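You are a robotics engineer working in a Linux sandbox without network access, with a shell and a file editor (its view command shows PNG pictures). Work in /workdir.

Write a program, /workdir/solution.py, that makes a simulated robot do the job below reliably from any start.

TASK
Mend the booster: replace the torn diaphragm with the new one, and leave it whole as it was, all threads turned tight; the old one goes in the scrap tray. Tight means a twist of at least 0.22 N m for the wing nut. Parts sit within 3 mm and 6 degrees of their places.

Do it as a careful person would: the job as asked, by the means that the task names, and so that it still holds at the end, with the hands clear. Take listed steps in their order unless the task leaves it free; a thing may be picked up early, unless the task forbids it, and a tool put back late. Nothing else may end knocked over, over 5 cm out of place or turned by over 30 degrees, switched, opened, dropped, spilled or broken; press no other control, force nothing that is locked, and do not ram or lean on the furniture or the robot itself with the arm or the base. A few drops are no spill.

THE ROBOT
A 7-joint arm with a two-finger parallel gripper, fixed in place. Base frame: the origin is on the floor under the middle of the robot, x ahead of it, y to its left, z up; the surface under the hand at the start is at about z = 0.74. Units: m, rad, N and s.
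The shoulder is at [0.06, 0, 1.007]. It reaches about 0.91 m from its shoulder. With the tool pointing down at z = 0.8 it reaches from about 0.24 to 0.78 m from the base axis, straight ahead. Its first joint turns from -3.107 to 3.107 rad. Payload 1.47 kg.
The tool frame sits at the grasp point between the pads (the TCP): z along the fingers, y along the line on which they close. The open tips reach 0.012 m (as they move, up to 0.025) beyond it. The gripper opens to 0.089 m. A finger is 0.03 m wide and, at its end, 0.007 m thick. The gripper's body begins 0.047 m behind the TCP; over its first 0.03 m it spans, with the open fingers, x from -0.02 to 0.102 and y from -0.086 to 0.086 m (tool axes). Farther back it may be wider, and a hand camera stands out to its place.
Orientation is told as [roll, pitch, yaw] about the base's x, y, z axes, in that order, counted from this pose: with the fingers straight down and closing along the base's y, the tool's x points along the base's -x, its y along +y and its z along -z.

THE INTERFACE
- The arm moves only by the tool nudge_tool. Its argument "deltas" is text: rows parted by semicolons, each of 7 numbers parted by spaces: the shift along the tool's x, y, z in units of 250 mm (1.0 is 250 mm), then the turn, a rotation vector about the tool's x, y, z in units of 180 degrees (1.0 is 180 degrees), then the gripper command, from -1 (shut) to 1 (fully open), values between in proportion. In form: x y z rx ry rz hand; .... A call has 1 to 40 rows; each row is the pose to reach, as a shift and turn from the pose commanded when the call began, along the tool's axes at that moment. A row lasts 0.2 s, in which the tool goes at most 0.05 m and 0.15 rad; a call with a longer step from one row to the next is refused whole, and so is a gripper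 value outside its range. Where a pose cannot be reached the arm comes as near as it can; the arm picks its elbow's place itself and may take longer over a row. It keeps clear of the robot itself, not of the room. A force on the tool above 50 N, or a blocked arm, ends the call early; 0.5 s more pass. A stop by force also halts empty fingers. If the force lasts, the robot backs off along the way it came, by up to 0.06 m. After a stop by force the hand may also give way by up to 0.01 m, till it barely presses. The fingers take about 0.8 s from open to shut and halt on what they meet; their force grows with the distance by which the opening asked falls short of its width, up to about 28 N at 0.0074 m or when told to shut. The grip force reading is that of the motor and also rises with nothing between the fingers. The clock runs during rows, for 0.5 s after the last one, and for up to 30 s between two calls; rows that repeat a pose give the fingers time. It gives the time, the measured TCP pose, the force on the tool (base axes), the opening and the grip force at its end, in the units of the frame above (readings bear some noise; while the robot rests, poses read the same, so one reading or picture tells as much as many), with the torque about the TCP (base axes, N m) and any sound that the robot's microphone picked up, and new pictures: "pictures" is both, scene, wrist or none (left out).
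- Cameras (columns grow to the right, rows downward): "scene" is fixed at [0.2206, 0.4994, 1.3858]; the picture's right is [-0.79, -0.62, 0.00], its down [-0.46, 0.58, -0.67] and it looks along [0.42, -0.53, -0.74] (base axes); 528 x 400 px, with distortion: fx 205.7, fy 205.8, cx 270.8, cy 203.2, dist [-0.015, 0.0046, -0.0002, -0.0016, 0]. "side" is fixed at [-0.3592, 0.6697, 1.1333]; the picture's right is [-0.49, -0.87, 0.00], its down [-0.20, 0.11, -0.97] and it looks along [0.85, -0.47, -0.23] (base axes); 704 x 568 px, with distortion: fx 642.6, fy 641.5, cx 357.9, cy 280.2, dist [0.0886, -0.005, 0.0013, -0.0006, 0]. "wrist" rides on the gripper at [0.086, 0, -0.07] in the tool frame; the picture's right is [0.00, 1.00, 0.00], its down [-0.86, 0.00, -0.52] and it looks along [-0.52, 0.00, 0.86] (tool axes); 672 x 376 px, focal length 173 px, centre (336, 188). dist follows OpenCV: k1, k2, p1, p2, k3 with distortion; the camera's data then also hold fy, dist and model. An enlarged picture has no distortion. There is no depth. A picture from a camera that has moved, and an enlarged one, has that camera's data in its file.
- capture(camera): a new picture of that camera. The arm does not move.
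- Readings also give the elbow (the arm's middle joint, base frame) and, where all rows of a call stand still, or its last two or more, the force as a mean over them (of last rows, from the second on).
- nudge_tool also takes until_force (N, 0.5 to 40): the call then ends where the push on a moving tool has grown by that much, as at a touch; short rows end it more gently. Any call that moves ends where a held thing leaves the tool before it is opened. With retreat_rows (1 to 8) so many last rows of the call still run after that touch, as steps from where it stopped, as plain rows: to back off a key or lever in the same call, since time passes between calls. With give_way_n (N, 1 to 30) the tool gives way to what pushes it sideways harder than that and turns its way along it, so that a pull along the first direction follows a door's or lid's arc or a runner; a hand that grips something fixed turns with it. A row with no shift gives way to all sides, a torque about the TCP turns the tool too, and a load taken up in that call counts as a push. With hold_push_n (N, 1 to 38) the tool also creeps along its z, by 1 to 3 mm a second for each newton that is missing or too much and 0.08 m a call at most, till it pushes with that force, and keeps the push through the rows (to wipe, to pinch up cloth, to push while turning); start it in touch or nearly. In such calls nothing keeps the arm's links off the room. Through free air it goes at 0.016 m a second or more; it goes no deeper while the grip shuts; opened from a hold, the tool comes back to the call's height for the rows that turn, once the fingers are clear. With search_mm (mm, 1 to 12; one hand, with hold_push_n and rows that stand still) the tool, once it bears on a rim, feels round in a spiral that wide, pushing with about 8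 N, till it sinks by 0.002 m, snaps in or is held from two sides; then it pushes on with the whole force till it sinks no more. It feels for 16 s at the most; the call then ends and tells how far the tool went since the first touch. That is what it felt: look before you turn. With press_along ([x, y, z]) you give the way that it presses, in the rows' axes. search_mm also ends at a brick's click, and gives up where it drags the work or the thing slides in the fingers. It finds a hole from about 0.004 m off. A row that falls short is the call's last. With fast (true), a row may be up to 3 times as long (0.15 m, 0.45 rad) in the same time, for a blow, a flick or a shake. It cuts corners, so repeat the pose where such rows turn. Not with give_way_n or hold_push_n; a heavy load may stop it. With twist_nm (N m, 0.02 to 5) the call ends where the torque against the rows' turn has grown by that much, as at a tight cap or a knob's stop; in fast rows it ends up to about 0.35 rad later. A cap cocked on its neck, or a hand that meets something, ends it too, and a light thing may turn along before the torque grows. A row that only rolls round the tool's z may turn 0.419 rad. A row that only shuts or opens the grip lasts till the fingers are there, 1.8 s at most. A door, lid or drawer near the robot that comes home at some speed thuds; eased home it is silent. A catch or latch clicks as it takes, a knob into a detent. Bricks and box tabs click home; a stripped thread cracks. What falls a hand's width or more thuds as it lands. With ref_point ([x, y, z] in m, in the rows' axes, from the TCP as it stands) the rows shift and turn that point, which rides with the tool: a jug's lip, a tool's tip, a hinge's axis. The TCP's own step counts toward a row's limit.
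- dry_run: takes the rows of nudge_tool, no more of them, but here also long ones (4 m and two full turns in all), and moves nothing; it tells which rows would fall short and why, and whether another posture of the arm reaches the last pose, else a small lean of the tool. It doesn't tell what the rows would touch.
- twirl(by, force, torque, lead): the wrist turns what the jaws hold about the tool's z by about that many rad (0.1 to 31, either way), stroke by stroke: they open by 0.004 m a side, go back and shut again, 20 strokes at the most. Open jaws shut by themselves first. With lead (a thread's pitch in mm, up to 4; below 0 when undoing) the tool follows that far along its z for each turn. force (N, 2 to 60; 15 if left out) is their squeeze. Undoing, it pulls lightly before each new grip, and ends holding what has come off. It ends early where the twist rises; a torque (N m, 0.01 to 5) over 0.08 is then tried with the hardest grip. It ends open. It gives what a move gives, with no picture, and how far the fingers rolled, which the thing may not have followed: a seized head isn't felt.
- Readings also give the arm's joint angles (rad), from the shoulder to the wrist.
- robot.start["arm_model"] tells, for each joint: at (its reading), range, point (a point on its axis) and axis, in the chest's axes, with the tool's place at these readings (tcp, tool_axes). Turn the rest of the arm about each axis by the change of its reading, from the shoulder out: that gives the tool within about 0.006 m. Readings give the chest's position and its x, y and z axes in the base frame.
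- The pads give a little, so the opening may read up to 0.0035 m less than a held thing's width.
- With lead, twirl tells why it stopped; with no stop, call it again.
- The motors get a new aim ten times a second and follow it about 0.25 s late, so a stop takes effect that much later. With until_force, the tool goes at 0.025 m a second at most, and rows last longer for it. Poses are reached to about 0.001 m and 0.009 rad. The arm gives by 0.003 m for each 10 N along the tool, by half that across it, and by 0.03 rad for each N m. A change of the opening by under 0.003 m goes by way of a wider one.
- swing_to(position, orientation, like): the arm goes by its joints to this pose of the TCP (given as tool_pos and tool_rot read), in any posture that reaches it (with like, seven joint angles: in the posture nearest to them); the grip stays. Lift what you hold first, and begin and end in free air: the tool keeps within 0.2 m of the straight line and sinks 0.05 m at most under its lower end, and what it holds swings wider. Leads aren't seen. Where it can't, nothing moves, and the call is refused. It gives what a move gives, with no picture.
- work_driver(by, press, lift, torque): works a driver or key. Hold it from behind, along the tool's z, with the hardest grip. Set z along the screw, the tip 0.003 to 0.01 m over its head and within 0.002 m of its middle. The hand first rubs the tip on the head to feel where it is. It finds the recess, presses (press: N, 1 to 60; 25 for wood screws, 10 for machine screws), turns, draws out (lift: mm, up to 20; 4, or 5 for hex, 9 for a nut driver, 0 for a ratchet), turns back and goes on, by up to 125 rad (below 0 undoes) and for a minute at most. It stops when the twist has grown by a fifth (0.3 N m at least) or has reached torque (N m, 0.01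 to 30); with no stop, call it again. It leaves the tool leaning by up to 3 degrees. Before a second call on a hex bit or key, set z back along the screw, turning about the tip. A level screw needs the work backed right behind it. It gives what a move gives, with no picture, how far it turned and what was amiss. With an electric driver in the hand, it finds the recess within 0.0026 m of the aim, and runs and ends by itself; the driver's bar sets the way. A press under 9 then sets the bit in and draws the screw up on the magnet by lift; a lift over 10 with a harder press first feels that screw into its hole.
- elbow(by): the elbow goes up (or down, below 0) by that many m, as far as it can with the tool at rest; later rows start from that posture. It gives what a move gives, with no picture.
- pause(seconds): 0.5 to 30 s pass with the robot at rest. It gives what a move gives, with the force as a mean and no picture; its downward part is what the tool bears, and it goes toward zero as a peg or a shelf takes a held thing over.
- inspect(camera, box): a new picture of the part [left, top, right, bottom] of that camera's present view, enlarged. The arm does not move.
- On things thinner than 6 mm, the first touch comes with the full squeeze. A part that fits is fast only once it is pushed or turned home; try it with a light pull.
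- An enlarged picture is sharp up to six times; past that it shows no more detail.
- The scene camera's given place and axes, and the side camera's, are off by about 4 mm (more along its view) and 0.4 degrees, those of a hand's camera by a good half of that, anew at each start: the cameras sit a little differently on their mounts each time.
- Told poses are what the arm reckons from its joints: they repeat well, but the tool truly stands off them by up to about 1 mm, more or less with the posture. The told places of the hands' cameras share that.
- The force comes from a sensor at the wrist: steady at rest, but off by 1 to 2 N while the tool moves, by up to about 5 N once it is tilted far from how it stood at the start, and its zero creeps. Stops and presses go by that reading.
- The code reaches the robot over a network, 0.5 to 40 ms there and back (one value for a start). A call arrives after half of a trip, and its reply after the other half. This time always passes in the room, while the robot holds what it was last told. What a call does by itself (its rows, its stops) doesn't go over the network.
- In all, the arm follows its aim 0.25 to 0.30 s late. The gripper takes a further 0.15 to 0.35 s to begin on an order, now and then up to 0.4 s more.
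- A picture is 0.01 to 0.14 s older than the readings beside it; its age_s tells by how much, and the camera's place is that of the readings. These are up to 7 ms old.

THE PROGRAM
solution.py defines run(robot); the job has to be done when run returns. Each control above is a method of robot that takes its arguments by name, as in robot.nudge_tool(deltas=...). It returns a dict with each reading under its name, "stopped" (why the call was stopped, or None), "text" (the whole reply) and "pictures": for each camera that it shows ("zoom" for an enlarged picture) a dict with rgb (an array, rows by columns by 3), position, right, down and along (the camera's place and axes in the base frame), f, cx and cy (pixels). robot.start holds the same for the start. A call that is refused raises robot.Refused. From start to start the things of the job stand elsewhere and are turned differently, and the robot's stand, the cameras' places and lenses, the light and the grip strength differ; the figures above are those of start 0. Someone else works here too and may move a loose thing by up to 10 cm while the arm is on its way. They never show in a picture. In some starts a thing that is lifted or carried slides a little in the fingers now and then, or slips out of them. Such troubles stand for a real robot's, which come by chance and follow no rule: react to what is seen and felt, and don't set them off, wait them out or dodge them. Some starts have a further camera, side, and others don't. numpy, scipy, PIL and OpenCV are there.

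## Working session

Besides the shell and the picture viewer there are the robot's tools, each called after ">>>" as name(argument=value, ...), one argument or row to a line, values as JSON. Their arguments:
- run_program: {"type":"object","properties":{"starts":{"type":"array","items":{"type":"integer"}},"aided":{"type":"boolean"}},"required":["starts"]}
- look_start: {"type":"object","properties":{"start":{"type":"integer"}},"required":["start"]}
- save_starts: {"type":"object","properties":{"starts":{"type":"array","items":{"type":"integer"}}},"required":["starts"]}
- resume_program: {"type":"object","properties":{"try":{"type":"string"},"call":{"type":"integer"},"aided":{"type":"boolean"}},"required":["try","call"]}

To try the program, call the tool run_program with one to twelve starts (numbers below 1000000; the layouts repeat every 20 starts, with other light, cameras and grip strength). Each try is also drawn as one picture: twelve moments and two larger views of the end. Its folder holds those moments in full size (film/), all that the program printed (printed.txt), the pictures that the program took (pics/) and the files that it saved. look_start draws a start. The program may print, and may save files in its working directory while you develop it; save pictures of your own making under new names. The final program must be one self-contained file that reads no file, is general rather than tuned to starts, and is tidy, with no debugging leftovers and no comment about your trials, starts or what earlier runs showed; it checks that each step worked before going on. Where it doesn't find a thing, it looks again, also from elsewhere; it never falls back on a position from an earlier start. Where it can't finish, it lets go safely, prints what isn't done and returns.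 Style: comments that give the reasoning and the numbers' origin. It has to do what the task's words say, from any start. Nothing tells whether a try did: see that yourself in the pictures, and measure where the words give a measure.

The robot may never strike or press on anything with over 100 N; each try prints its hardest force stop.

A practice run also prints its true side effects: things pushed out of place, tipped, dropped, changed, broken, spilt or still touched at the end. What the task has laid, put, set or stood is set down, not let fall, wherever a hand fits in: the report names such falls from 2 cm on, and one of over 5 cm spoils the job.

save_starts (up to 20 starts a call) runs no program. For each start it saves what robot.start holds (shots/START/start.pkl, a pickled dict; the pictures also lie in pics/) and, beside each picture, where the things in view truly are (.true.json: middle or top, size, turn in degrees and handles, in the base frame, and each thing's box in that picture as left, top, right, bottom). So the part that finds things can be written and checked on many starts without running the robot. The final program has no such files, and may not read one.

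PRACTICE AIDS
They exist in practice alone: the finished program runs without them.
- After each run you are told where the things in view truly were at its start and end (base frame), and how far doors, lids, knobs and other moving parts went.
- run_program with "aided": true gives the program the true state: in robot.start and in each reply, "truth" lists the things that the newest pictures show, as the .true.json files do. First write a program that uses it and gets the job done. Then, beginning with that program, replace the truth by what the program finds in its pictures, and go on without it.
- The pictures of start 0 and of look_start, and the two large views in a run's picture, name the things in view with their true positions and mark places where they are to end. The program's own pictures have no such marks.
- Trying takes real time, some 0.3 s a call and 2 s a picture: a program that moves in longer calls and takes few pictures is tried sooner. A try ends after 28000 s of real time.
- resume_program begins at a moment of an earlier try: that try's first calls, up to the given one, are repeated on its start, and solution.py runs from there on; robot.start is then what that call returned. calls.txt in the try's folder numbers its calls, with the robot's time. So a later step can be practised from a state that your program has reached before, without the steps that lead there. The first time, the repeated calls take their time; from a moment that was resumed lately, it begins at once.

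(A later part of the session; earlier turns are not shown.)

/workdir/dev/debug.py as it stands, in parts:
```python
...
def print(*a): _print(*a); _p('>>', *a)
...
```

```bash
cd /workdir && sed -n 1,300p src/e_bench.py
```

```text
# --------------------------------------------------------------------------------------
# What stands where.
# --------------------------------------------------------------------------------------

SURE = 0.4       # in a close picture, more of a thing's outline than this lies on edges
CERTAIN = 0.6    # and no chance likeness gets as much as this
AGREED = 0.5     # nor, on the bench, as much as this in two pictures at once


class Lie:
    """A way to rest on the bench, given by where "up" then is in the thing's axes (degrees)."""

    def __init__(self, thing, tilt=0, azimuth=0):
        turn = leaning(-tilt * DEG) @ pose(yaw=-azimuth * DEG)
        self.pose = inv(thing.look.footing(turn)) @ turn if tilt else turn
        self.period = 2 * np.pi if tilt % 180 else thing.period
        self.look = thing.look.seen_from(self.pose)
        if tilt:
            self.look.tints = {}


class Thing:
    """period: the turn after which it looks the same. width, tips: how wide it is where it is
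    gripped, across its y, and how high over its underside the fingertips then end (mm).
    askew: other turns (degrees) and shifts along the pads (mm) of that grip, for tight corners.
    falls: its other stable lies. handles: where it can be gripped then, as a point (mm) and an axis."""

    def __init__(self, name, shape, period, width=0, tips=0, askew=(), falls=(), handles=(), look=None):
        self.name, self.shape, self.look, self.period = name, shape, look or shape, period
        self.width, self.tips, self.askew, self.handles = width * MM, tips * MM, askew, handles
        self.lies = [Lie(self)] + [Lie(self, *fall) for fall in falls]
        self.pose = None
        self.seat = None    # its place on the pump

    def grasp(self, turn=0.0, shift=0.0):
        """The hand's pose in the thing's axes."""
        return pose(0, 0, self.tips + tip_reach(self.width), turn) @ pose(shift)

    def fallen(self):
        return tilt_of(self.pose) > 35 * DEG

    def on_pump(self):
        return self.seat is not None and gap(self.pose, self.seat) < 6 * MM and not self.fallen()

    def seated(self):
        """Whether it sits in its place, well within the task's 3 mm and 6 degrees."""
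        return np.linalg.norm((self.pose - self.seat)[:3, 3]) < 2.8 * MM and tilt_of(self.pose) < 4 * DEG


class Bench:
    """A map of the bench round the pump: where bare wood was seen, and where something else."""

    CELL, COLUMNS, ROWS = 6 * MM, 151, 111
    SLOPE = 1.4          # the leaflet behind the pump rises by this much in 1
    HALF_WIDTH = 0.40    # this far to either side of the pump the map is good

    def __init__(self, pump, shoulder):
        self.origin = pump @ pose(-self.CELL * (self.COLUMNS // 2), -self.CELL * (self.ROWS // 2))
        self.cells = apply(self.origin, grid(range(self.ROWS), range(self.COLUMNS), [0])[:, [1, 0, 2]] * self.CELL)
        self.near = np.linalg.norm(self.cells - pump[:3, 3], axis=1) < 0.2
        self.ahead = int(np.sign(apply(inv(pump), shoulder)[1]))    # the way along the pump's y to the robot
        self.front = self.ahead * apply(inv(pump), self.cells)[:, 1] > 0.1
        self.looks, self.oddness = np.zeros((2, len(self.cells)))
        self.bare, self.taken = np.zeros((2, len(self.cells)), bool)
        self.top = np.ones(len(self.cells), bool)
        self.wood = None    # the logarithm of its blue over its red

    def note(self, view, blockers):
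        far = np.linalg.norm(self.cells - view.camera[:3, 3], axis=1)
        seen = far < 0.55
        seen[seen] = view.free_sight(self.cells[seen], blockers)
        if (seen & self.near).sum() < 300:
            return
        # Most of what lies near the pump is bench. Its hue, unlike its brightness, outlasts shadows.
        hue = np.diff(np.log(sample(view.smooth, view.project(self.cells)[:, None])[:, 0] + 5), axis=1)
        wood = np.median(hue[seen & self.near], axis=0)
        # Grey things have an oddness of 2. The grain's streaks differ most in their share of blue.
        oddness = (np.abs(hue / wood - 1) * [2, 1]).max(1).clip(0, 2.5)
        weight, self.wood = seen / far ** 2, wood.sum()
        self.looks, self.oddness = self.looks + weight, self.oddness + weight * oddness
        odd = self.as_image(self.oddness > 1.1 * self.looks)
        self.bare = (self.looks > 0) & (cv2.morphologyEx(odd, cv2.MORPH_OPEN, np.ones((3, 3))).ravel() == 0)
        # The floor can have the wood's hue. It begins with the first row that is not mostly bare.
        broken = self.as_image(self.bare).sum(1) < 0.7 * self.as_image(self.looks > 0).sum(1)
        floor = np.maximum.accumulate((self.as_image(self.front) * broken[:, None])[::self.ahead])[::self.ahead]
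        self.bare &= floor.ravel() == 0
        # Holes in the bare wood as small as the pump's foot belong to the bench's top.
        framed = np.pad(self.as_image(self.bare), 14)
        self.top = cv2.morphologyEx(framed, cv2.MORPH_CLOSE, np.ones((27, 27)))[14:-14, 14:-14].ravel() > 0
        # Only what is wide can be tall, and what shows on the robot's side is the floor beyond the edge.
        self.taken = (cv2.morphologyEx(odd, cv2.MORPH_OPEN, np.ones((5, 5))).ravel() > 0) & ~self.front

    def grey(self, view, points):
        """Which points look grey, as all parts but the torn diaphragm do.

        In the logarithm of blue over red, they are 0.15 to 0.3 above the wood, and the pump's foot is 0.5."""
        r, _, b = np.log(sample(view.smooth, view.project(points)[:, None])[:, 0] + 5).T
        return np.abs(b - r - self.wood - 0.25) < 0.14

    def patches(self, view, blockers):
        """The cells of each grey patch that has newly appeared on the bench or on the pump's foot."""
        above = self.cells + [0, 0, 7 * MM]
        clutter = cv2.dilate(self.as_image((self.looks > 0) & ~self.bare | ~self.top), np.ones((5, 5))).ravel()
        new = (clutter == 0) & self.grey(view, above)
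        new[new] = view.free_sight(above[new], blockers)
        # What is narrower than two cells is a gap between planks or the rim of a known thing.
        count, labels = cv2.connectedComponents(cv2.erode(self.as_image(new), np.ones((2, 2))))
        middles = self.cells - apply(self.origin, [self.CELL / 2, self.CELL / 2, 0]) + self.origin[:3, 3]
        return [middles[labels.ravel() == k] for k in range(1, count)]

    def as_image(self, mask):
        return mask.reshape(self.ROWS, self.COLUMNS).astype(np.uint8)

    def read(self, image, points):
        return sample(image, apply(inv(self.origin), points)[:, None, :2] / self.CELL)[:, 0]

    def depth_in(self, mask, points):
        """How far inside the marked cells each point lies, seen from above."""
        return self.read(cv2.distanceTransform(self.as_image(mask), cv2.DIST_L2, 3) * self.CELL, points)

    def covers(self, points):
        return self.read(self.as_image(self.top), points) > 0

    def headroom(self, points, things):
        """How far the points stay from unknown things, which are taken to rise toward the back as the leaflet does."""
        unknown = self.taken.copy()
        for thing in things:
            unknown &= np.hypot(*(self.cells - thing.pose[:3, 3])[:, :2].T) > thing.shape.radius + 15 * MM
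        from_front = self.as_image(unknown)[::-self.ahead]
        behind_foot = (np.cumsum(from_front, axis=0) * from_front * self.CELL)[::-self.ahead]
        depth = self.read(cv2.dilate(behind_foot.astype(np.float32), np.ones((1, 5))), points)
        height = np.maximum(points[:, 2] - self.origin[2, 3], 0)
        return (height / self.SLOPE - depth + self.depth_in(~unknown, points)).min()

    def side_room(self, points):
        """How far the points stay from the sides of the work place, beyond which tall things may stand."""
        return self.HALF_WIDTH - np.abs(apply(inv(self.origin), points)[:, 0] - self.CELL * (self.COLUMNS // 2)).max()


def distance(shape, T, other, U):
    """About how far apart two shapes are; below 0 where they overlap."""
    apart = gap(T, U) - sum(np.hypot(*(V[:2, :3] @ s.corners.T)).max() for s, V in ((shape, T), (other, U)))
    if apart > 0.03:
        return apart
    return min(other.distance(apply(inv(U) @ T, shape.points)).min(),
               shape.distance(apply(inv(T) @ U, other.points)).min())


class Scene:
    """Finds things with the hand camera, and takes the hand among them."""

    def __init__(self, robot):
        self.robot, self.arm = robot, Arm(robot)
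        self.picture = robot.start["pictures"]["wrist"]
        camera = pose(*self.picture["position"])
        axes = np.array([self.picture[k] for k in ("right", "down", "along")]).T
        camera[:3, :3] = Rotation.from_matrix(axes).as_matrix()
        self.mount = inv(self.arm.pose) @ camera
        # The gripper's grey body fills the bottom of every picture and tells the colour cast.
        grey = np.median(self.picture["rgb"][335:370, 230:440], axis=(0, 1))
        self.white = grey / grey.mean()

        # The fingertips end about 2 mm over whatever the part rests on, or over the head's dome.
        self.body = Thing("pump", BODY, np.pi)
        self.tray = Thing("scrap tray", TRAY, np.pi, look=TRAY_OUTLINE)
        x, y, z = np.eye(3)
        disc = dict(askew=grid(range(0, 180, 15), (-9, 9)), falls=[(180, 0), (90, 0)], handles=[((0, 0, 12), z)])
        self.old = Thing("torn diaphragm", OLD_DIAPHRAGM, 120 * DEG, 52, 9, **disc)
        self.new = Thing("new diaphragm", NEW_DIAPHRAGM, 120 * DEG, 52, 9, **disc)
        self.plate = Thing("valve plate", PLATE, np.pi, 52, 2, grid((-40, -20, 20, 40), [0]),
                           [(180, 0), (90, 70), (90, 110)], [((0, 0, 7), z)])
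        self.head = Thing("pump head", HEAD, 2 * np.pi, 28, 24, grid((30, 60, 90, 120, 150), [0]),
                          [(180, 0), (132, 42), (132, 138)], [((0, 37, 9.7), y), ((0, -37, 9.7), y), ((0, 0, 27), z)])
        self.bar = Thing("clamp bar", BAR, np.pi, 20, 2, grid([0], (-36, -18, 18, 36)), [(90, 90)],
                         [(point, x) for point in grid((0, -25, 25), (-10, 10), [5])])
        self.nuts = [Thing(name + " wing nut", NUT, np.pi, 14.4, 2.5, grid((-35, -18, 18, 35), [0]),
                           [(180, 0), (92, 72), (92, 108), (116, 90)], [((0, 0, 16), z), ((0, 0, 5), z)])
                     for name in ("first", "second")]
        self.holed = [self.plate, self.head, self.bar]    # these go onto both studs
        self.things = [self.body, self.tray, self.old, self.new, *self.holed, *self.nuts]
        self.held = None       # the thing in the hand
        self.in_hand = None    # its pose in the hand's axes
        self.bench = None
        self.setbacks = 0      # how often the present step has failed

    # ---- moving ----

    def standing(self, *but):
        return [t for t in self.things if t.pose is not None and t is not self.held and t not in but]

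    def level_of(self, height_mm=0):
        return self.body.pose[2, 3] + height_mm * MM

    def clearance(self, hand, opening, *but):
        """How far the hand, coming straight down to this pose, stays from everything but those things."""
        shape, others = hand_shape(round(opening / MM), True), self.standing(*but)
        points = apply(hand, shape.points)
        return min(self.bench.headroom(points, self.standing()), self.bench.side_room(points),
                   *(distance(shape, raised(hand, up), t.shape, t.pose) for t in others for up in (0, 0.03, 0.06)))

    def hang(self, hand):
        """How far the fingertips or the held part reach below the TCP."""
        points = hand_shape(0, False).corners
        if self.held:
            points = np.vstack([points, apply(self.in_hand, self.held.shape.corners)])
        return -(points @ hand[2, :3]).min()

    def aloft(self, hand):
        """The pose, raised if need be to where the hand is free to move about.

        That is 15 mm over the nuts near the pump, and lower where knuckles and camera clear it."""
        free = np.interp(gap(hand, self.body.pose), [0.125, 0.21], [183, 60])
        hand = at_height(hand, max(hand[2, 3], self.level_of(free) + self.hang(hand)))
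        if self.bench is None:
            return hand
        room = self.bench.headroom(apply(hand, OPEN_HAND.points), self.standing())
        return raised(hand, max(15 * MM - room, 0) * Bench.SLOPE)

    def travel(self, target, opening=None):
        """Go up, across and down, each in a call of its own lest the lagging arm cut the corners."""
        arm = self.arm
        if gap(arm.aim, target) > 12 * MM or np.linalg.norm(unstep(inv(arm.aim) @ target)[3:]) > 0.2:
            if self.aloft(arm.aim)[2, 3] > arm.aim[2, 3] + MM:
                arm.move(self.aloft(arm.aim))
            if opening is not None:
                arm.grip = opening
            arm.raise_elbow()
            arm.move(*map(self.aloft, arm.line(self.aloft(target))))
            arm.raise_elbow()
        if opening is not None:
            arm.set_grip(opening)
        if np.abs(arm.aim - target).max() > 0.2 * MM:
            arm.move(target)

    def upright_over(self, hand):
        """The upright pose in free air over this one, drawn in a little if it lies past the end of the arm's reach."""
        inward = np.r_[self.arm.shoulder[:2] - hand[:2, 3], 0]
        poses = (self.aloft(pose(*share * inward) @ level(hand)) for share in np.arange(0, 0.2, 0.02))
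        return next(filter(self.arm.reaches, poses), self.aloft(level(hand)))

    def lean_over(self, hand, opening=None):
        """Go over a leaning pose. The hand travels upright, which keeps its camera high."""
        self.travel(self.upright_over(hand), opening)
        self.arm.move(self.aloft(hand))

    def can_lean(self, hand):
        return all(map(self.arm.reaches, (hand, self.aloft(hand)))) and self.arm.reaches(self.upright_over(hand))

    def come_up(self):
        """Go straight up till the hand is free to move about, and stand it upright there."""
        self.arm.move(self.aloft(self.arm.aim))
        if tilt_of(self.arm.aim) > 10 * DEG:
            self.arm.move(self.upright_over(self.arm.aim))

    def handy_yaws(self, place):
        """The two yaws at which the jaws close across the line of the studs, the easier for the wrist first."""
        yaws = yaw_of(self.body.pose) + np.array([0, np.pi])
        return sorted(yaws, key=lambda yaw: abs(self.arm.wrist_at(pose(*place[:3], yaw))))

    # ---- seeing ----

    def view(self, picture):
        return View(picture, self.arm.pose, self.arm.opening, self.mount, self.white)

    def wide_view(self):
        return self.view(self.robot.capture(camera="wrist")["pictures"]["wrist"])

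    def close_view(self, shape, T, margin):
        """An enlarged picture of a shape and what lies within margin of it."""
        points = apply(T, shape.corners[:, None] + margin * np.vstack([np.eye(3), -np.eye(3)])).reshape(-1, 3)
        points = apply(inv(self.arm.pose @ self.mount), points)
        at = self.picture["f"] * points[:, :2] / np.maximum(points[:, 2:], 0.01)
        at += [self.picture["cx"], self.picture["cy"]]
        size = np.array(self.picture["rgb"].shape[1::-1])
        low, high = np.clip([at.min(0), at.max(0)], 0, size)
        half = size * np.clip(((high - low) / size).max(), 0.2, 1) / 2    # enlarged five times at most
        middle = np.clip((low + high) / 2, half, size - half)
        box = [int(v) for v in np.r_[middle - half, middle + half]]
        return self.view(self.robot.inspect(camera="wrist", box=box)["pictures"]["zoom"])

    def blockers(self, *but):
        placed = [(t.shape, t.pose) for t in self.standing(*but)]
        if self.held and self.held not in but:
            placed.append((self.held.shape, self.arm.pose @ self.in_hand))
        return placed

    def around(self, thing, T):
        """The things that may hide this one at T."""
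        return [(shape, U) for shape, U in self.blockers(thing) if gap(T, U) < 0.16]

    def measure(self, thing, T, slack, least=SURE):
        """Look from here for the thing within slack of T; if it is there, note its pose."""
        view = self.close_view(thing.shape, T, max(slack[:3]) + 3 * MM)
        T, support = view.locate(thing.look, T, slack, self.around(thing, T))
        if support > least:
            thing.pose = T
        return support > least

    def hover(self, place, yaws):
        """Take the fingertips, or what they hold, to a place in free air, at the first yaw that will do."""
```

```bash
cd /workdir && sed -n 300,572p src/e_bench.py
```

```text
        """Take the fingertips, or what they hold, to a place in free air, at the first yaw that will do."""
        for yaw in yaws:
            hand = self.upright_over(pose(*place + [0, 0, self.hang(np.eye(4))], yaw))
            if self.arm.reaches(hand) and self.bench.side_room(apply(hand, OPEN_HAND.corners)) > 0:
                with contextlib.suppress(Short):
                    self.travel(hand, None if self.held else OPEN)
                    return True
        return False

    def go_over(self, thing, T, yaws=None):
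        """Take the hand to where its camera sees the thing large, and if it can, not hidden by the pump."""
        points = apply(T, thing.shape.points)
        place = np.r_[T[:2, 3], points[:, 2].max() + (0.15 if thing is self.tray else 0.04)]

        def hidden(yaw):
            camera = self.aloft(pose(*place, yaw)) @ self.mount
            return in_sight(points, camera[:3, 3], self.around(thing, T)).mean() < 0.7

        return self.hover(place, sorted(self.handy_yaws(place) if yaws is None else yaws, key=hidden))

    def lookouts(self, thing):
        """Places, each with a picture of the bench round it: the thing's last place, then by the pump."""
        spots = list(apply(self.body.pose, [(x, self.bench.ahead * 0.06, 0) for x in (0, -0.22, 0.22)]))
        for spot in spots if thing.pose is None else [thing.pose[:3, 3]] + spots:
            place = pose(*spot[:2], self.level_of(), yaw_of(self.body.pose))
            for turn in (0, np.pi / 2):
                if self.hover(raised(place, 0.18)[:3, 3], np.add(self.handy_yaws(spot), turn)):
                    yield place, self.close_view(thing.shape, place, np.array([0.14, 0.14, 0]))

    def rooms(self, thing, T):
        """How far the thing, at T, is from each of the others."""
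        return np.array([distance(thing.shape, T, t.shape, t.pose) for t in self.standing(thing)])

    def plausible(self, thing, T, doubt=6 * MM):
        """Whether the thing can be there: over its seat, or else sunk into nothing by more than the doubt."""
        if thing is self.tray or (thing.seat is not None and gap(T, thing.seat) < 12 * MM
                                  and T[2, 3] > thing.seat[2, 3] - 4 * MM):
            return True
        # The tray's shape is rough, and any other part can push a nut aside.
        others = self.standing(thing, self.tray, *self.nuts * (thing not in self.nuts))
        return thing.shape.lowest(T) > self.level_of() - doubt and all(
            distance(thing.shape, T, t.shape, t.pose) > -doubt and np.linalg.norm((T - t.pose)[:3, 3]) > 12 * MM
            for t in others)

    def likelihood(self, thing, lie, T):
        """How likely (0 to 1) the thing is to rest in that lie at T: on the pump, level, or against another thing."""
        U = T @ lie.pose
        if not (self.plausible(thing, U) and self.bench.covers(thing.shape.footing(U)[None, :3, 3])[0]):
            return 0.0
        propped = tilt_of(T) < 8 * DEG and T[2, 3] < self.level_of(3) or self.rooms(thing, U).min() < 8 * MM
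        return 1.0 if U[2, 3] > self.level_of(50) or propped and self.plausible(thing, U, 3 * MM) else 0.65

    def filled(self, thing, T, view):
        """How far (0 to 1) the inside of the outline looks like a part, and not like wood or the pump's foot."""
        points = apply(T, thing.shape.points)
        inner = 0.7 * points + 0.3 * points.mean(0)
        inner = inner[view.free_sight(inner, self.around(thing, T))]
        if thing in (self.old, self.tray) or self.bench.wood is None or not len(inner):
            return 1.0
        return np.interp(self.bench.grey(view, inner).mean(), [0.2, 0.45], [0, 1])

    def sightings(self, thing, view, lies, place, half_size):
        """Where on the bench round a place the thing seems to lie, the likeliest pose first."""
        pitch, found = min(0.15 * thing.shape.radius, 8 * MM), []
        places = place @ step(grid(*(span(half, pitch) for half in half_size), [0], [0], [0], [0]))
        places = places[self.bench.covers(places[:, :3, 3])]
        for t in self.standing(thing, self.tray, self.body):
            places = places[np.linalg.norm(places[:, :3, 3] - t.pose[:3, 3], axis=1) > 0.5 * t.shape.radius]
        for lie in lies:
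            turns = step(grid([0], [0], [0], [0], [0], np.arange(0, lie.period - 0.01, 15 * DEG)))
            for T in view.candidates(lie.look, (places[:, None] @ turns).reshape(-1, 4, 4), pitch, 5):
                T, support = view.locate(lie.look, T, [pitch, pitch, 0, 0, 0, 10 * DEG], tries=2)
                if support > SURE and self.plausible(thing, T @ lie.pose) and self.filled(thing, T @ lie.pose, view):
                    found.append((T, support))
        return sorted(found, key=score, reverse=True)

    def guesses(self, thing):
        """Where to look closely for a lost thing: places, each with its slack and the lies to try."""
        anyhow = [12 * MM, 12 * MM, 0, 0, 0, np.pi]
        if thing.pose is not None:
            foot = thing.shape.footing(thing.pose)
            yield at_height(foot, self.level_of()) if foot[2, 3] < self.level_of(3) else foot, anyhow, thing.lies
        if thing.seat is not None and (thing.pose is None or gap(thing.pose, thing.seat) < 0.08):
            # What falls from the fingers over its seat can land on it, or stick anywhere on the way down.
            yield raised(thing.seat, 6.5 * MM * (thing in (self.old, self.new))), anyhow, thing.lies
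            spin = 3 * DEG if thing in self.holed else np.pi
            for z in np.arange(thing.seat[2, 3] + 8 * MM, self.level_of(STUD_TOP + 10), 20 * MM):
                yield at_height(thing.seat, z), [5 * MM, 5 * MM, 10 * MM, 10 * DEG, 14 * DEG, spin], thing.lies[:1]
        # Someone may have moved it by up to 0.1 m, and what falls does not roll much farther.
        for T in apart((T for lookout in self.lookouts(thing) for T in self.leads(thing, *lookout)), 8 * MM):
            yield T, anyhow, thing.lies

    def leads(self, thing, place, view):
        """Where a picture of the bench suggests the thing: at new grey patches, and then by its outline."""
        if thing not in (self.old, self.tray):
            area = ConvexHull(thing.shape.corners[:, :2]).volume / Bench.CELL ** 2
            patches = self.bench.patches(view, self.blockers(thing))
            for cells in sorted(patches, key=lambda cells: abs(np.log(2 * len(cells) / area)))[:3]:
                yield pose(*(cells.min(0) + cells.max(0)) / 2)
        if thing in self.holed and self.setbacks:
            # It may hang by one hole on a stud, swung round and tipped till it jams.
            heights = np.arange(SEATS["plate"], STUD_TOP, 4) * MM
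            pivots = step(grid((-STUD * MM, STUD * MM), [0], heights, [0], [0], np.arange(0, 360, 4) * DEG))
            arms = [leaning(12 * DEG) @ pose(STUD * MM, yaw=yaw) for yaw in np.arange(0, thing.period, np.pi)]
            hanging = np.concatenate([self.body.pose @ pivots @ U for U in arms])
            for T in view.candidates(thing.look, hanging, 3 * MM, 2):
                T, support = view.locate(thing.look, T, [3 * MM] * 3 + [8 * DEG] * 3, self.around(thing, T))
                if support > SURE and self.plausible(thing, T):
                    yield T
        for lies in thing.lies[:1], thing.lies[1:]:
            yield from (T for T, _ in self.sightings(thing, view, lies, place, (0.15, 0.15))[:3])

    def recognise(self, thing, place, slack, lies):
        """Look closely at a place for the thing in any of those lies; gives its pose and how well that fits."""
        if not self.go_over(thing, place):
            return place, 0.0
        views, around, fits = [self.close_view(thing.shape, place, 20 * MM)], self.around(thing, place), []

        def judged(T, support, lie):
            # A small piece of an outline fits almost anywhere.
            seen = min(view.share_seen(lie.look, T, around) for view in views)
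            # In a single picture, a highlight can give bright metal any colour.
            filled = max(0.6 * (len(views) == 1), *(self.filled(thing, T @ lie.pose, view) for view in views))
            return T, support * min(seen / 0.6, 1) * filled * self.likelihood(thing, lie, T), lie

        for lie in lies:
            T = place
            for _ in range(2):    # the turn of a round thing shows only once its middle is known
                T, support = views[0].locate(lie.look, T, np.minimum(slack, lie.period / 2), around)
            fits.append((T, support, lie))
            if thing is self.tray or lie is lies[0] and score(judged(*fits[0])) > CERTAIN:
                return judged(*fits[0])[:2]
        if max(score(judged(*found)) for found in fits) < CERTAIN:
            # It may lie on the pump's foot or in the tray, or lean on something.
            askew = [10 * MM, 10 * MM, 7 * MM, 24 * DEG, 24 * DEG, 15 * DEG]
            fits += [(*views[0].locate(lie.look, raised(T, 4 * MM), askew, around), lie)
                     for T, support, lie in sorted(fits, key=score)[-2:] if support > SURE / 2]
        fits = sorted((judged(*found) for found in fits), key=score, reverse=True)[:3]
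        T, support, lie = fits[0]
        # One picture tells little about depth and tilt, so a second one from another side has to agree.
        yaws = yaw_of(self.arm.aim) + np.array([90, -90, 135, -135, 180]) * DEG
        if support < SURE or not self.go_over(thing, T @ lie.pose, yaws):
            return T @ lie.pose, 0.0
        views.append(self.close_view(thing.shape, T @ lie.pose, 10 * MM))
        near, found = np.r_[[5 * MM] * 3, [7 * DEG] * 3], []
        for T, _, lie in fits:
            second = views[1].locate(lie.look, T, near, around)[0]
            for trial in (T, near), (T, near * [1, 1, 0, 0, 0, 1]), (second, near):
                found.append(judged(*fit(lie.look, views, *trial, 3 * MM, around)[:2], lie))
        T, support, lie = max(found, key=score)
        return T @ lie.pose, support

    def find(self, thing):
        """Measure where the thing is now: where it was last seen, or else anywhere about the pump."""
        last, best = thing.pose, (None, SURE)
        if last is not None and not thing.fallen() and self.plausible(thing, last) and self.go_over(thing, last):
            shift = (3 if thing.on_pump() else 30 if thing is self.tray else 8) * MM
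            spin = 3 * DEG if thing.on_pump() and thing in self.holed else thing.period / 2
            # After trouble, a fair likeness at the expected place is not enough.
            least = CERTAIN if self.setbacks or thing is self.tray else SURE
            if self.measure(thing, last, [shift, shift, 0, 0, 0, spin], least):
                best = thing.pose, 1.0
        for guess in self.guesses(thing) if best[1] < CERTAIN else ():
            best = max(best, self.recognise(thing, *guess), key=score)
            if best[1] > CERTAIN or best[1] > AGREED and thing is not self.old and best[0][2, 3] < self.level_of(50):
                break
        thing.pose = best[0]
        if thing.pose is None:
            raise Trouble("the %s is nowhere to be seen" % thing.name)
        if last is not None and not thing.fallen():
            # Of the turns that look alike, it most likely has the one nearest to its last.
            change = yaw_of(level(thing.pose)) - yaw_of(level(last))
            thing.pose = thing.pose @ pose(yaw=wrap(change, thing.period) - change)

    # ---- the first look round ----

    def spot_pump(self):
        """Find the pump roughly: in the first picture, or else from places along an arc before the robot."""
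        arm, surface = self.arm, 0.74    # the task gives the bench's height roughly
        yaws = span(82.5, 15)[1:] * DEG
        anywhere = step(grid(np.arange(0, 0.85, 0.008), span(0.8, 0.008), [surface], [0], [0], yaws))
        view = self.view(self.picture)
        for bearing in (0.0, 0.8, -0.8, None):
            found = [view.locate(WHOLE_PUMP, T, [12 * MM, 12 * MM, 0, 0, 0, 15 * DEG])
                     for T in view.candidates(WHOLE_PUMP, anywhere, 0.008, 4)]
            yield from (T for T, support in sorted(found, key=score, reverse=True)[:2] if support > SURE)
            if bearing is not None:
                place = arm.shoulder[:2] + 0.38 * np.array([np.cos(bearing), np.sin(bearing)])
                arm.move(at_height(arm.aim, surface + 0.38))
                arm.move(*arm.line(pose(*place, surface + 0.38, bearing - 2.0)))
                view = self.wide_view()

    def calibrate(self, rough):
        """Measure the pump and the camera's mount, which is some mm off; gives wide pictures on the way.

        An error of the mount turns with the hand and the pump does not, so opposite views part the two."""
        arm, close, wide, found = self.arm, [], [], []
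        self.body.pose = rough
        easy, other = self.handy_yaws(rough[:3, 3])
        across = arm.bearing(rough) - np.pi
        for yaw, ahead in ((other, 0), (across, 0), (easy, 0.07), (easy, 0)):
            hand = pose(*rough[:2, 3], self.level_of(225), yaw) @ pose(ahead)
            if not arm.reaches(hand):
                continue
            self.travel(hand, OPEN)
            view = self.close_view(WHOLE_PUMP, rough, 8 * MM)
            T, support = view.locate(WHOLE_PUMP, rough, [12 * MM, 12 * MM, 8 * MM, 0, 0, 4 * DEG])
            if support > SURE:
                close.append(view)
                found.append(T)
            elif not close:
                return None
            if not ahead:
                wide.append(self.wide_view())
        if len(close) < 3:
            return None
        # The pump as seen = the pump, less the mount's error; heights stay mixed up till the touch below.
        equations = np.vstack([np.c_[np.eye(3), -view.hand[:3, :2]] for view in close])
        answer = np.linalg.lstsq(equations, np.concatenate([T[:3, 3] for T in found]), rcond=None)[0]
        pump, self.mount = pose(*answer[:3], yaw_of(found[-1])), pose(*answer[3:]) @ self.mount

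        # The shut fingers, turned to pass between the nuts, feel the bar's height.
        self.body.pose = pump
        bar_top = self.level_of(SEATS["nut"]) + tip_reach(0)
        yaw = min(yaw_of(pump) + np.array([-0.5, 0.5]) * np.pi, key=lambda y: abs(arm.wrist_at(pose(*pump[:3, 3], y))))
        self.travel(pose(*pump[:2, 3], bar_top + 0.04, yaw), 0.0)
        if not arm.touch_down(bar_top + 6 * MM, beyond=16 * MM):
            return None
        lift = arm.pose[2, 3] - bar_top
        pump, self.mount = raised(pump, lift), raised(self.mount, lift)
        arm.move(raised(arm.aim, 0.05))

        for view in close + wide:
            view.camera = view.hand @ self.mount
        self.body.pose, support, correction = fit(WHOLE_PUMP, close, pump, [2 * MM, 2 * MM, 0, 0, 0, DEG], 1.5 * MM,
                                                  mount_slack=[2 * MM] * 3 + [0.3 * DEG] * 3)
        self.mount = self.mount @ correction
        for view in close + wide:
            view.camera = view.hand @ self.mount
        # The pump's y is to point along the head's red barb.
        heads = np.array([self.body.pose @ pose(z=SEATS["head"] * MM, yaw=yaw) for yaw in (0, np.pi)])
        self.body.pose = self.body.pose @ pose(yaw=np.pi * sum(v.tint_match(HEAD, heads) for v in close).argmax())
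        return wide if support > SURE else None

    def survey(self):
        """Find the pump, the tray and the new diaphragm, and map the bench."""
        told_mount = self.mount
        for rough in self.spot_pump():
            self.mount = told_mount
            views = self.calibrate(rough)
            if views:
                break
        else:
            self.body.pose = None
            raise Trouble("the pump is nowhere to be seen")
        for thing, seat in ((self.old, "diaphragm"), (self.plate, "plate"), (self.head, "head"), (self.bar, "bar")):
            thing.pose = thing.seat = self.body.pose @ pose(z=SEATS[seat] * MM)
        for nut, side in zip(self.nuts, (-1, 1)):
            nut.pose = nut.seat = self.body.pose @ pose(side * STUD * MM, 0, SEATS["nut"] * MM)
        self.bench = Bench(self.body.pose, self.arm.shoulder)
        for thing in (self.tray, self.new):
            # Of what seems to be the thing in one picture, that counts which fits all of them best.
            sighted = [T for view in views
                       for T, _ in self.sightings(thing, view, thing.lies[:1], self.body.pose, (0.4, 0.25))]
            found = [fit(thing.look, views, T, [4 * MM, 4 * MM, 0, 0, 0, 4 * DEG], 3 * MM, self.blockers(thing))
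                     for T in sighted]
            thing.pose = max(found, key=score)[0] if found else None
        for view in views:
            self.bench.note(view, self.blockers())
        for thing in (self.tray, self.new):
            if thing.pose is None:
                self.find(thing)
        self.new.seat = self.old.seat
```

```bash
cd /workdir && sed -i '447,448s/\btrial\b/guess/' src/e_bench.py && sed -n 444,450p src/e_bench.py && cat src/c_vision.py | grep -n "#" | head -40 && dev/build.sh final && awk 'length>120' solution.py | wc -l && rm -rf dev/src_v7 && cp -r src dev/src_v7 && cp solution.py dev/final_v7.py && md5sum solution.py && python3 -c "import solution; print(solution.run)" && python3 -m pyflakes solution.py 2>&1 | head
```

```text
        near, found = np.r_[[5 * MM] * 3, [7 * DEG] * 3], []
        for T, _, lie in fits:
            second = views[1].locate(lie.look, T, near, around)[0]
            for guess in (T, near), (T, near * [1, 1, 0, 0, 0, 1]), (second, near):
                found.append(judged(*fit(lie.look, views, *guess, 3 * MM, around)[:2], lie))
        T, support, lie = max(found, key=score)
        return T @ lie.pose, support
1:# --------------------------------------------------------------------------------------
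2:# Vision: outlines of the shapes, fitted to the edges in the hand camera's pictures.
3:# --------------------------------------------------------------------------------------
5:DARK = 20.0        # grey levels added before taking ratios, so that grain in the dark counts little
6:FAINT = 0.03       # a change of brightness per pixel that is as likely wood grain as an edge
7:GRAIN = 0.05       # the same for the coarse search, per width of its blur
8:FINE = 0.6 * MM    # how closely the shapes match the things
9:ROUGH = 10 * MM    # the same where only the paint is followed, which fades on a thing's dark side
10:# From logarithms of red, green and blue to 0 (not that colour) .. 1. The bench has r - g up to 0.2.
11:# Old pistons have r - b of 0.32 or more, new ones of 0.12 or less.
131:        # Poses that are seen from about the same side share one outline.
179:        # The coarse score is blunt along the line of sight, so the fine fit has the last word.
227:            # Neighbouring points err alike, so an outline counts as some 40 measures.
1901 lines
0
3d77a2fab7d62d04a95f6e9772052e43  solution.py
<function run at 0x7fd0bb4d22a0>
python3.13: No module named pyflakes
```

>>> run_program(
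  starts=[94,95,96,97,98,99,100,101,102,103,104,105],
  aided=false,
)

```text
start 94: the program ran to its end; ended at 1022 s after 554 calls; force stops 0; side effects: none; picture: runs/038_start94/film.png
truly, at the start (base frame, m): diaphragm middle [0.356, 0.287, 0.749], turned 29.0 degrees; valve plate middle [0.47, 0.329, 0.837], turned -45.0 degrees; pump head middle [0.47, 0.329, 0.86], turned -45.0 degrees; clamp bar middle [0.47, 0.329, 0.881], turned -45.0 degrees; wing nut middle [0.445, 0.354, 0.897], turned -45.0 degrees; wing nut middle [0.496, 0.303, 0.897], turned -45.0 degrees; torn diaphragm middle [0.47, 0.329, 0.821], turned -45.0 degrees; scrap top [0.647, 0.166, 0.744], turned -45.0 degrees
truly, at the end (base frame, m): diaphragm middle [0.47, 0.329, 0.821], turned -165.0 degrees; valve plate middle [0.47, 0.33, 0.837], turned -45.0 degrees; pump head middle [0.47, 0.33, 0.86], turned -45.0 degrees; clamp bar middle [0.47, 0.33, 0.881], turned -46.0 degrees; wing nut middle [0.445, 0.354, 0.897], turned 30.0 degrees; wing nut middle [0.496, 0.303, 0.897], turned 61.0 degrees; torn diaphragm middle [0.646, 0.166, 0.753], turned 0.0 degrees; scrap top [0.647, 0.166, 0.744], turned -45.0 degrees; leaflet middle [0.561, 0.535, 0.873], turned -36.0 degrees; scrap tray middle [0.647, 0.166, 0.752], turned -45.0 degrees
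The booster is mended.

start 95: the program ran to its end; ended at 1079 s after 612 calls; force stops 0; side effects: none; picture: runs/038_start95/film.png
truly, at the start (base frame, m): diaphragm middle [0.575, 0.428, 0.749], turned 105.0 degrees; valve plate middle [0.435, 0.435, 0.837], turned -45.0 degrees; pump head middle [0.435, 0.435, 0.86], turned -45.0 degrees; clamp bar middle [0.435, 0.435, 0.881], turned -45.0 degrees; wing nut middle [0.409, 0.46, 0.897], turned -45.0 degrees; wing nut middle [0.46, 0.41, 0.897], turned -45.0 degrees; torn diaphragm middle [0.435, 0.435, 0.821], turned -45.0 degrees; scrap top [0.612, 0.272, 0.744], turned -45.0 degrees
truly, at the end (base frame, m): diaphragm middle [0.435, 0.435, 0.821], turned -45.0 degrees; valve plate middle [0.435, 0.435, 0.837], turned -44.0 degrees; pump head middle [0.435, 0.434, 0.86], turned -45.0 degrees; clamp bar middle [0.435, 0.435, 0.881], turned -45.0 degrees; wing nut middle [0.409, 0.46, 0.897], turned 19.0 degrees; wing nut middle [0.46, 0.41, 0.897], turned -97.0 degrees; torn diaphragm middle [0.61, 0.272, 0.753], turned 179.0 degrees; scrap top [0.612, 0.272, 0.744], turned -45.0 degrees; scrap tray middle [0.612, 0.272, 0.752], turned -45.0 degrees
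The booster is mended.

start 96: the program ran to its end; ended at 975 s after 532 calls; force stops 0; side effects: none; picture: runs/038_start96/film.png
truly, at the start (base frame, m): diaphragm middle [0.578, 0.42, 0.749], turned -88.0 degrees; valve plate middle [0.615, 0.2, 0.837], turned -90.0 degrees; pump head middle [0.615, 0.2, 0.86], turned -90.0 degrees; clamp bar middle [0.615, 0.2, 0.881], turned -90.0 degrees; wing nut middle [0.615, 0.236, 0.897], turned -90.0 degrees; wing nut middle [0.615, 0.164, 0.897], turned -90.0 degrees; torn diaphragm middle [0.615, 0.2, 0.821], turned -90.0 degrees; scrap top [0.625, -0.04, 0.744], turned -90.0 degrees
truly, at the end (base frame, m): diaphragm middle [0.615, 0.199, 0.821], turned -90.0 degrees; valve plate middle [0.616, 0.199, 0.837], turned -90.0 degrees; pump head middle [0.616, 0.2, 0.86], turned -90.0 degrees; clamp bar middle [0.615, 0.2, 0.881], turned -90.0 degrees; wing nut middle [0.615, 0.236, 0.897], turned -158.0 degrees; wing nut middle [0.615, 0.164, 0.897], turned 43.0 degrees; torn diaphragm middle [0.626, -0.04, 0.753], turned 135.0 degrees; scrap top [0.625, -0.04, 0.744], turned -90.0 degrees; scrap tray middle [0.625, -0.04, 0.752], turned -90.0 degrees; leaflet middle [0.856, 0.179, 0.873], turned -107.0 degrees
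Could not put on the clamp bar: the part slipped out of the fingers
The booster is mended.

start 97: the program ran to its end; ended at 990 s after 558 calls; force stops 0; side effects: none; picture: runs/038_start97/film.png
truly, at the start (base frame, m): diaphragm middle [0.588, 0.432, 0.749], turned 153.0 degrees; valve plate middle [0.465, 0.35, 0.837], turned -90.0 degrees; pump head middle [0.465, 0.35, 0.86], turned -90.0 degrees; clamp bar middle [0.465, 0.35, 0.881], turned -90.0 degrees; wing nut middle [0.465, 0.386, 0.897], turned -90.0 degrees; wing nut middle [0.465, 0.314, 0.897], turned -90.0 degrees; torn diaphragm middle [0.465, 0.35, 0.821], turned -90.0 degrees; scrap top [0.475, 0.11, 0.744], turned -90.0 degrees
truly, at the end (base frame, m): diaphragm middle [0.466, 0.35, 0.821], turned 150.0 degrees; valve plate middle [0.465, 0.35, 0.837], turned -90.0 degrees; pump head middle [0.465, 0.35, 0.86], turned -90.0 degrees; clamp bar middle [0.465, 0.35, 0.881], turned -90.0 degrees; wing nut middle [0.465, 0.386, 0.897], turned -152.0 degrees; wing nut middle [0.465, 0.314, 0.897], turned -113.0 degrees; torn diaphragm middle [0.476, 0.111, 0.753], turned -45.0 degrees; scrap top [0.475, 0.11, 0.744], turned -90.0 degrees; scrap tray middle [0.475, 0.11, 0.752], turned -90.0 degrees
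The booster is mended.

start 98: the program ran to its end; ended at 1027 s after 563 calls; force stops 0; side effects: none; picture: runs/038_start98/film.png
truly, at the start (base frame, m): diaphragm middle [0.54, 0.318, 0.749], turned -77.0 degrees; valve plate middle [0.435, 0.364, 0.837], turned -45.0 degrees; pump head middle [0.435, 0.364, 0.86], turned -45.0 degrees; clamp bar middle [0.435, 0.364, 0.881], turned -45.0 degrees; wing nut middle [0.409, 0.39, 0.897], turned -45.0 degrees; wing nut middle [0.46, 0.339, 0.897], turned -45.0 degrees; torn diaphragm middle [0.435, 0.364, 0.821], turned -45.0 degrees; scrap top [0.612, 0.202, 0.744], turned -45.0 degrees
truly, at the end (base frame, m): diaphragm middle [0.435, 0.365, 0.821], turned 75.0 degrees; valve plate middle [0.435, 0.365, 0.837], turned -45.0 degrees; pump head middle [0.435, 0.364, 0.86], turned -45.0 degrees; clamp bar middle [0.435, 0.363, 0.881], turned -45.0 degrees; wing nut middle [0.409, 0.39, 0.897], turned 33.0 degrees; wing nut middle [0.46, 0.339, 0.897], turned 62.0 degrees; torn diaphragm middle [0.612, 0.203, 0.753], turned -87.0 degrees; scrap top [0.612, 0.202, 0.744], turned -45.0 degrees; scrap tray middle [0.612, 0.202, 0.752], turned -45.0 degrees
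The booster is mended.

start 99: the program ran to its end; ended at 1037 s after 594 calls; force stops 0; side effects: none; picture: runs/038_start99/film.png
truly, at the start (base frame, m): diaphragm middle [0.332, 0.4, 0.749], turned 12.0 degrees; valve plate middle [0.506, 0.364, 0.837], turned -45.0 degrees; pump head middle [0.506, 0.364, 0.86], turned -45.0 degrees; clamp bar middle [0.506, 0.364, 0.881], turned -45.0 degrees; wing nut middle [0.48, 0.39, 0.897], turned -45.0 degrees; wing nut middle [0.531, 0.339, 0.897], turned -45.0 degrees; torn diaphragm middle [0.506, 0.364, 0.821], turned -45.0 degrees; scrap top [0.598, 0.277, 0.744], turned 52.0 degrees
truly, at the end (base frame, m): diaphragm middle [0.506, 0.365, 0.821], turned -165.0 degrees; valve plate middle [0.506, 0.365, 0.837], turned -45.0 degrees; pump head middle [0.505, 0.365, 0.86], turned -45.0 degrees; clamp bar middle [0.506, 0.364, 0.881], turned -46.0 degrees; wing nut middle [0.48, 0.39, 0.897], turned 27.0 degrees; wing nut middle [0.531, 0.339, 0.897], turned 47.0 degrees; torn diaphragm middle [0.597, 0.278, 0.753], turned -38.0 degrees; scrap top [0.598, 0.277, 0.744], turned 52.0 degrees; scrap tray middle [0.598, 0.277, 0.752], turned 52.0 degrees
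The booster is mended.

start 100: the program ran to its end; ended at 1049 s after 590 calls; force stops 0; side effects: none; picture: runs/038_start100/film.png
truly, at the start (base frame, m): diaphragm middle [0.189, 0.36, 0.749], turned 89.0 degrees; valve plate middle [0.364, 0.364, 0.837], turned -45.0 degrees; pump head middle [0.364, 0.364, 0.86], turned -45.0 degrees; clamp bar middle [0.364, 0.364, 0.881], turned -45.0 degrees; wing nut middle [0.339, 0.39, 0.897], turned -45.0 degrees; wing nut middle [0.39, 0.339, 0.897], turned -45.0 degrees; torn diaphragm middle [0.364, 0.364, 0.821], turned -45.0 degrees; scrap top [0.541, 0.202, 0.744], turned -45.0 degrees; red plug middle [0.613, -0.054, 0.746], turned 45.0 degrees; scrap tray middle [0.541, 0.202, 0.752], turned -45.0 degrees
truly, at the end (base frame, m): diaphragm middle [0.364, 0.364, 0.821], turned 75.0 degrees; valve plate middle [0.364, 0.364, 0.837], turned -45.0 degrees; pump head middle [0.365, 0.365, 0.86], turned -45.0 degrees; clamp bar middle [0.364, 0.365, 0.881], turned -45.0 degrees; wing nut middle [0.339, 0.39, 0.897], turned 44.0 degrees; wing nut middle [0.39, 0.339, 0.897], turned 66.0 degrees; torn diaphragm middle [0.541, 0.201, 0.753], turned 87.0 degrees; scrap top [0.541, 0.202, 0.744], turned -45.0 degrees; scrap tray middle [0.541, 0.202, 0.752], turned -45.0 degrees
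Could not screw on the second wing nut: the second wing nut is no longer where it was
The booster is mended.

start 101: the program ran to its end; ended at 1062 s after 596 calls; force stops 0; side effects: none; picture: runs/038_start101/film.png
truly, at the start (base frame, m): diaphragm middle [0.472, 0.302, 0.749], turned -118.0 degrees; valve plate middle [0.435, 0.435, 0.837], turned -45.0 degrees; pump head middle [0.435, 0.435, 0.86], turned -45.0 degrees; clamp bar middle [0.435, 0.435, 0.881], turned -45.0 degrees; wing nut middle [0.409, 0.46, 0.897], turned -45.0 degrees; wing nut middle [0.46, 0.41, 0.897], turned -45.0 degrees; torn diaphragm middle [0.435, 0.435, 0.821], turned -45.0 degrees; scrap top [0.612, 0.272, 0.744], turned -45.0 degrees; scrap tray middle [0.612, 0.272, 0.752], turned -45.0 degrees
truly, at the end (base frame, m): diaphragm middle [0.435, 0.435, 0.821], turned 75.0 degrees; valve plate middle [0.435, 0.436, 0.837], turned -45.0 degrees; pump head middle [0.435, 0.435, 0.86], turned -45.0 degrees; clamp bar middle [0.435, 0.436, 0.881], turned -45.0 degrees; wing nut middle [0.409, 0.46, 0.897], turned 28.0 degrees; wing nut middle [0.46, 0.41, 0.897], turned 73.0 degrees; torn diaphragm middle [0.612, 0.273, 0.753], turned 180.0 degrees; scrap top [0.612, 0.272, 0.744], turned -45.0 degrees; scrap tray middle [0.612, 0.272, 0.752], turned -45.0 degrees
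The booster is mended.

start 102: the program ran to its end; ended at 1029 s after 564 calls; force stops 0; side effects: none; picture: runs/038_start102/film.png
truly, at the start (base frame, m): diaphragm middle [0.174, 0.466, 0.749], turned 103.0 degrees; valve plate middle [0.399, 0.4, 0.837], turned -45.0 degrees; pump head middle [0.399, 0.4, 0.86], turned -45.0 degrees; clamp bar middle [0.399, 0.4, 0.881], turned -45.0 degrees; wing nut middle [0.374, 0.425, 0.897], turned -45.0 degrees; wing nut middle [0.425, 0.374, 0.897], turned -45.0 degrees; torn diaphragm middle [0.399, 0.4, 0.821], turned -45.0 degrees; scrap top [0.576, 0.237, 0.744], turned -45.0 degrees
truly, at the end (base frame, m): diaphragm middle [0.399, 0.399, 0.821], turned 75.0 degrees; valve plate middle [0.4, 0.4, 0.837], turned -45.0 degrees; pump head middle [0.4, 0.4, 0.86], turned -45.0 degrees; clamp bar middle [0.4, 0.399, 0.881], turned -45.0 degrees; wing nut middle [0.374, 0.425, 0.897], turned 45.0 degrees; wing nut middle [0.425, 0.374, 0.897], turned 67.0 degrees; torn diaphragm middle [0.577, 0.238, 0.753], turned 88.0 degrees; scrap top [0.576, 0.237, 0.744], turned -45.0 degrees; scrap tray middle [0.576, 0.237, 0.752], turned -45.0 degrees; leaflet middle [0.514, 0.621, 0.873], turned -38.0 degrees
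The booster is mended.

start 103: the program ran to its end; ended at 1015 s after 566 calls; force stops 0; side effects: none; picture: runs/038_start103/film.png
truly, at the start (base frame, m): diaphragm middle [0.43, -0.089, 0.749], turned 148.0 degrees; valve plate middle [0.565, -0.1, 0.837], turned -90.0 degrees; pump head middle [0.565, -0.1, 0.86], turned -90.0 degrees; clamp bar middle [0.565, -0.1, 0.881], turned -90.0 degrees; wing nut middle [0.565, -0.064, 0.897], turned -90.0 degrees; wing nut middle [0.565, -0.136, 0.897], turned -90.0 degrees; torn diaphragm middle [0.565, -0.1, 0.821], turned -90.0 degrees; scrap top [0.575, -0.34, 0.744], turned -90.0 degrees
truly, at the end (base frame, m): diaphragm middle [0.565, -0.1, 0.821], turned 149.0 degrees; valve plate middle [0.565, -0.1, 0.837], turned -90.0 degrees; pump head middle [0.565, -0.1, 0.86], turned -90.0 degrees; clamp bar middle [0.565, -0.1, 0.881], turned -91.0 degrees; wing nut middle [0.565, -0.064, 0.897], turned -18.0 degrees; wing nut middle [0.565, -0.136, 0.897], turned 10.0 degrees; torn diaphragm middle [0.574, -0.34, 0.753], turned -45.0 degrees; scrap top [0.575, -0.34, 0.744], turned -90.0 degrees; scrap tray middle [0.575, -0.34, 0.752], turned -90.0 degrees
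Could not put on the valve plate: the valve plate is no longer where it was
The booster is mended.

start 104: the program ran to its end; ended at 1015 s after 546 calls; force stops 0; side effects: none; picture: runs/038_start104/film.png
truly, at the start (base frame, m): diaphragm middle [0.506, -0.147, 0.749], turned 69.0 degrees; valve plate middle [0.615, -0.1, 0.837], turned -90.0 degrees; pump head middle [0.615, -0.1, 0.86], turned -90.0 degrees; clamp bar middle [0.615, -0.1, 0.881], turned -90.0 degrees; wing nut middle [0.615, -0.064, 0.897], turned -90.0 degrees; wing nut middle [0.615, -0.136, 0.897], turned -90.0 degrees; torn diaphragm middle [0.615, -0.1, 0.821], turned -90.0 degrees; scrap top [0.625, -0.34, 0.744], turned -90.0 degrees
truly, at the end (base frame, m): diaphragm middle [0.615, -0.1, 0.821], turned -90.0 degrees; valve plate middle [0.614, -0.1, 0.837], turned -90.0 degrees; pump head middle [0.616, -0.1, 0.86], turned -90.0 degrees; clamp bar middle [0.615, -0.1, 0.881], turned -90.0 degrees; wing nut middle [0.615, -0.064, 0.897], turned -24.0 degrees; wing nut middle [0.615, -0.136, 0.897], turned 19.0 degrees; torn diaphragm middle [0.625, -0.339, 0.753], turned -45.0 degrees; scrap top [0.625, -0.34, 0.744], turned -90.0 degrees; scrap tray middle [0.625, -0.34, 0.752], turned -90.0 degrees; leaflet middle [0.846, -0.053, 0.873], turned -99.0 degrees
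The booster is mended.

start 105: the program ran to its end; ended at 983 s after 538 calls; force stops 0; side effects: none; picture: runs/038_start105/film.png
truly, at the start (base frame, m): diaphragm middle [0.323, 0.216, 0.749], turned -42.0 degrees; valve plate middle [0.435, 0.294, 0.837], turned -45.0 degrees; pump head middle [0.435, 0.294, 0.86], turned -45.0 degrees; clamp bar middle [0.435, 0.294, 0.881], turned -45.0 degrees; wing nut middle [0.409, 0.319, 0.897], turned -45.0 degrees; wing nut middle [0.46, 0.268, 0.897], turned -45.0 degrees; torn diaphragm middle [0.435, 0.294, 0.821], turned -45.0 degrees; scrap top [0.612, 0.131, 0.744], turned -45.0 degrees; leaflet middle [0.757, 0.439, 0.873], turned -39.0 degrees
truly, at the end (base frame, m): diaphragm middle [0.435, 0.294, 0.821], turned -45.0 degrees; valve plate middle [0.435, 0.294, 0.837], turned -45.0 degrees; pump head middle [0.435, 0.294, 0.86], turned -45.0 degrees; clamp bar middle [0.435, 0.294, 0.881], turned -45.0 degrees; wing nut middle [0.409, 0.319, 0.897], turned 31.0 degrees; wing nut middle [0.46, 0.268, 0.897], turned 62.0 degrees; torn diaphragm middle [0.611, 0.132, 0.753], turned -90.0 degrees; scrap top [0.612, 0.131, 0.744], turned -45.0 degrees; scrap tray middle [0.612, 0.131, 0.752], turned -45.0 degrees
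The booster is mended.
```

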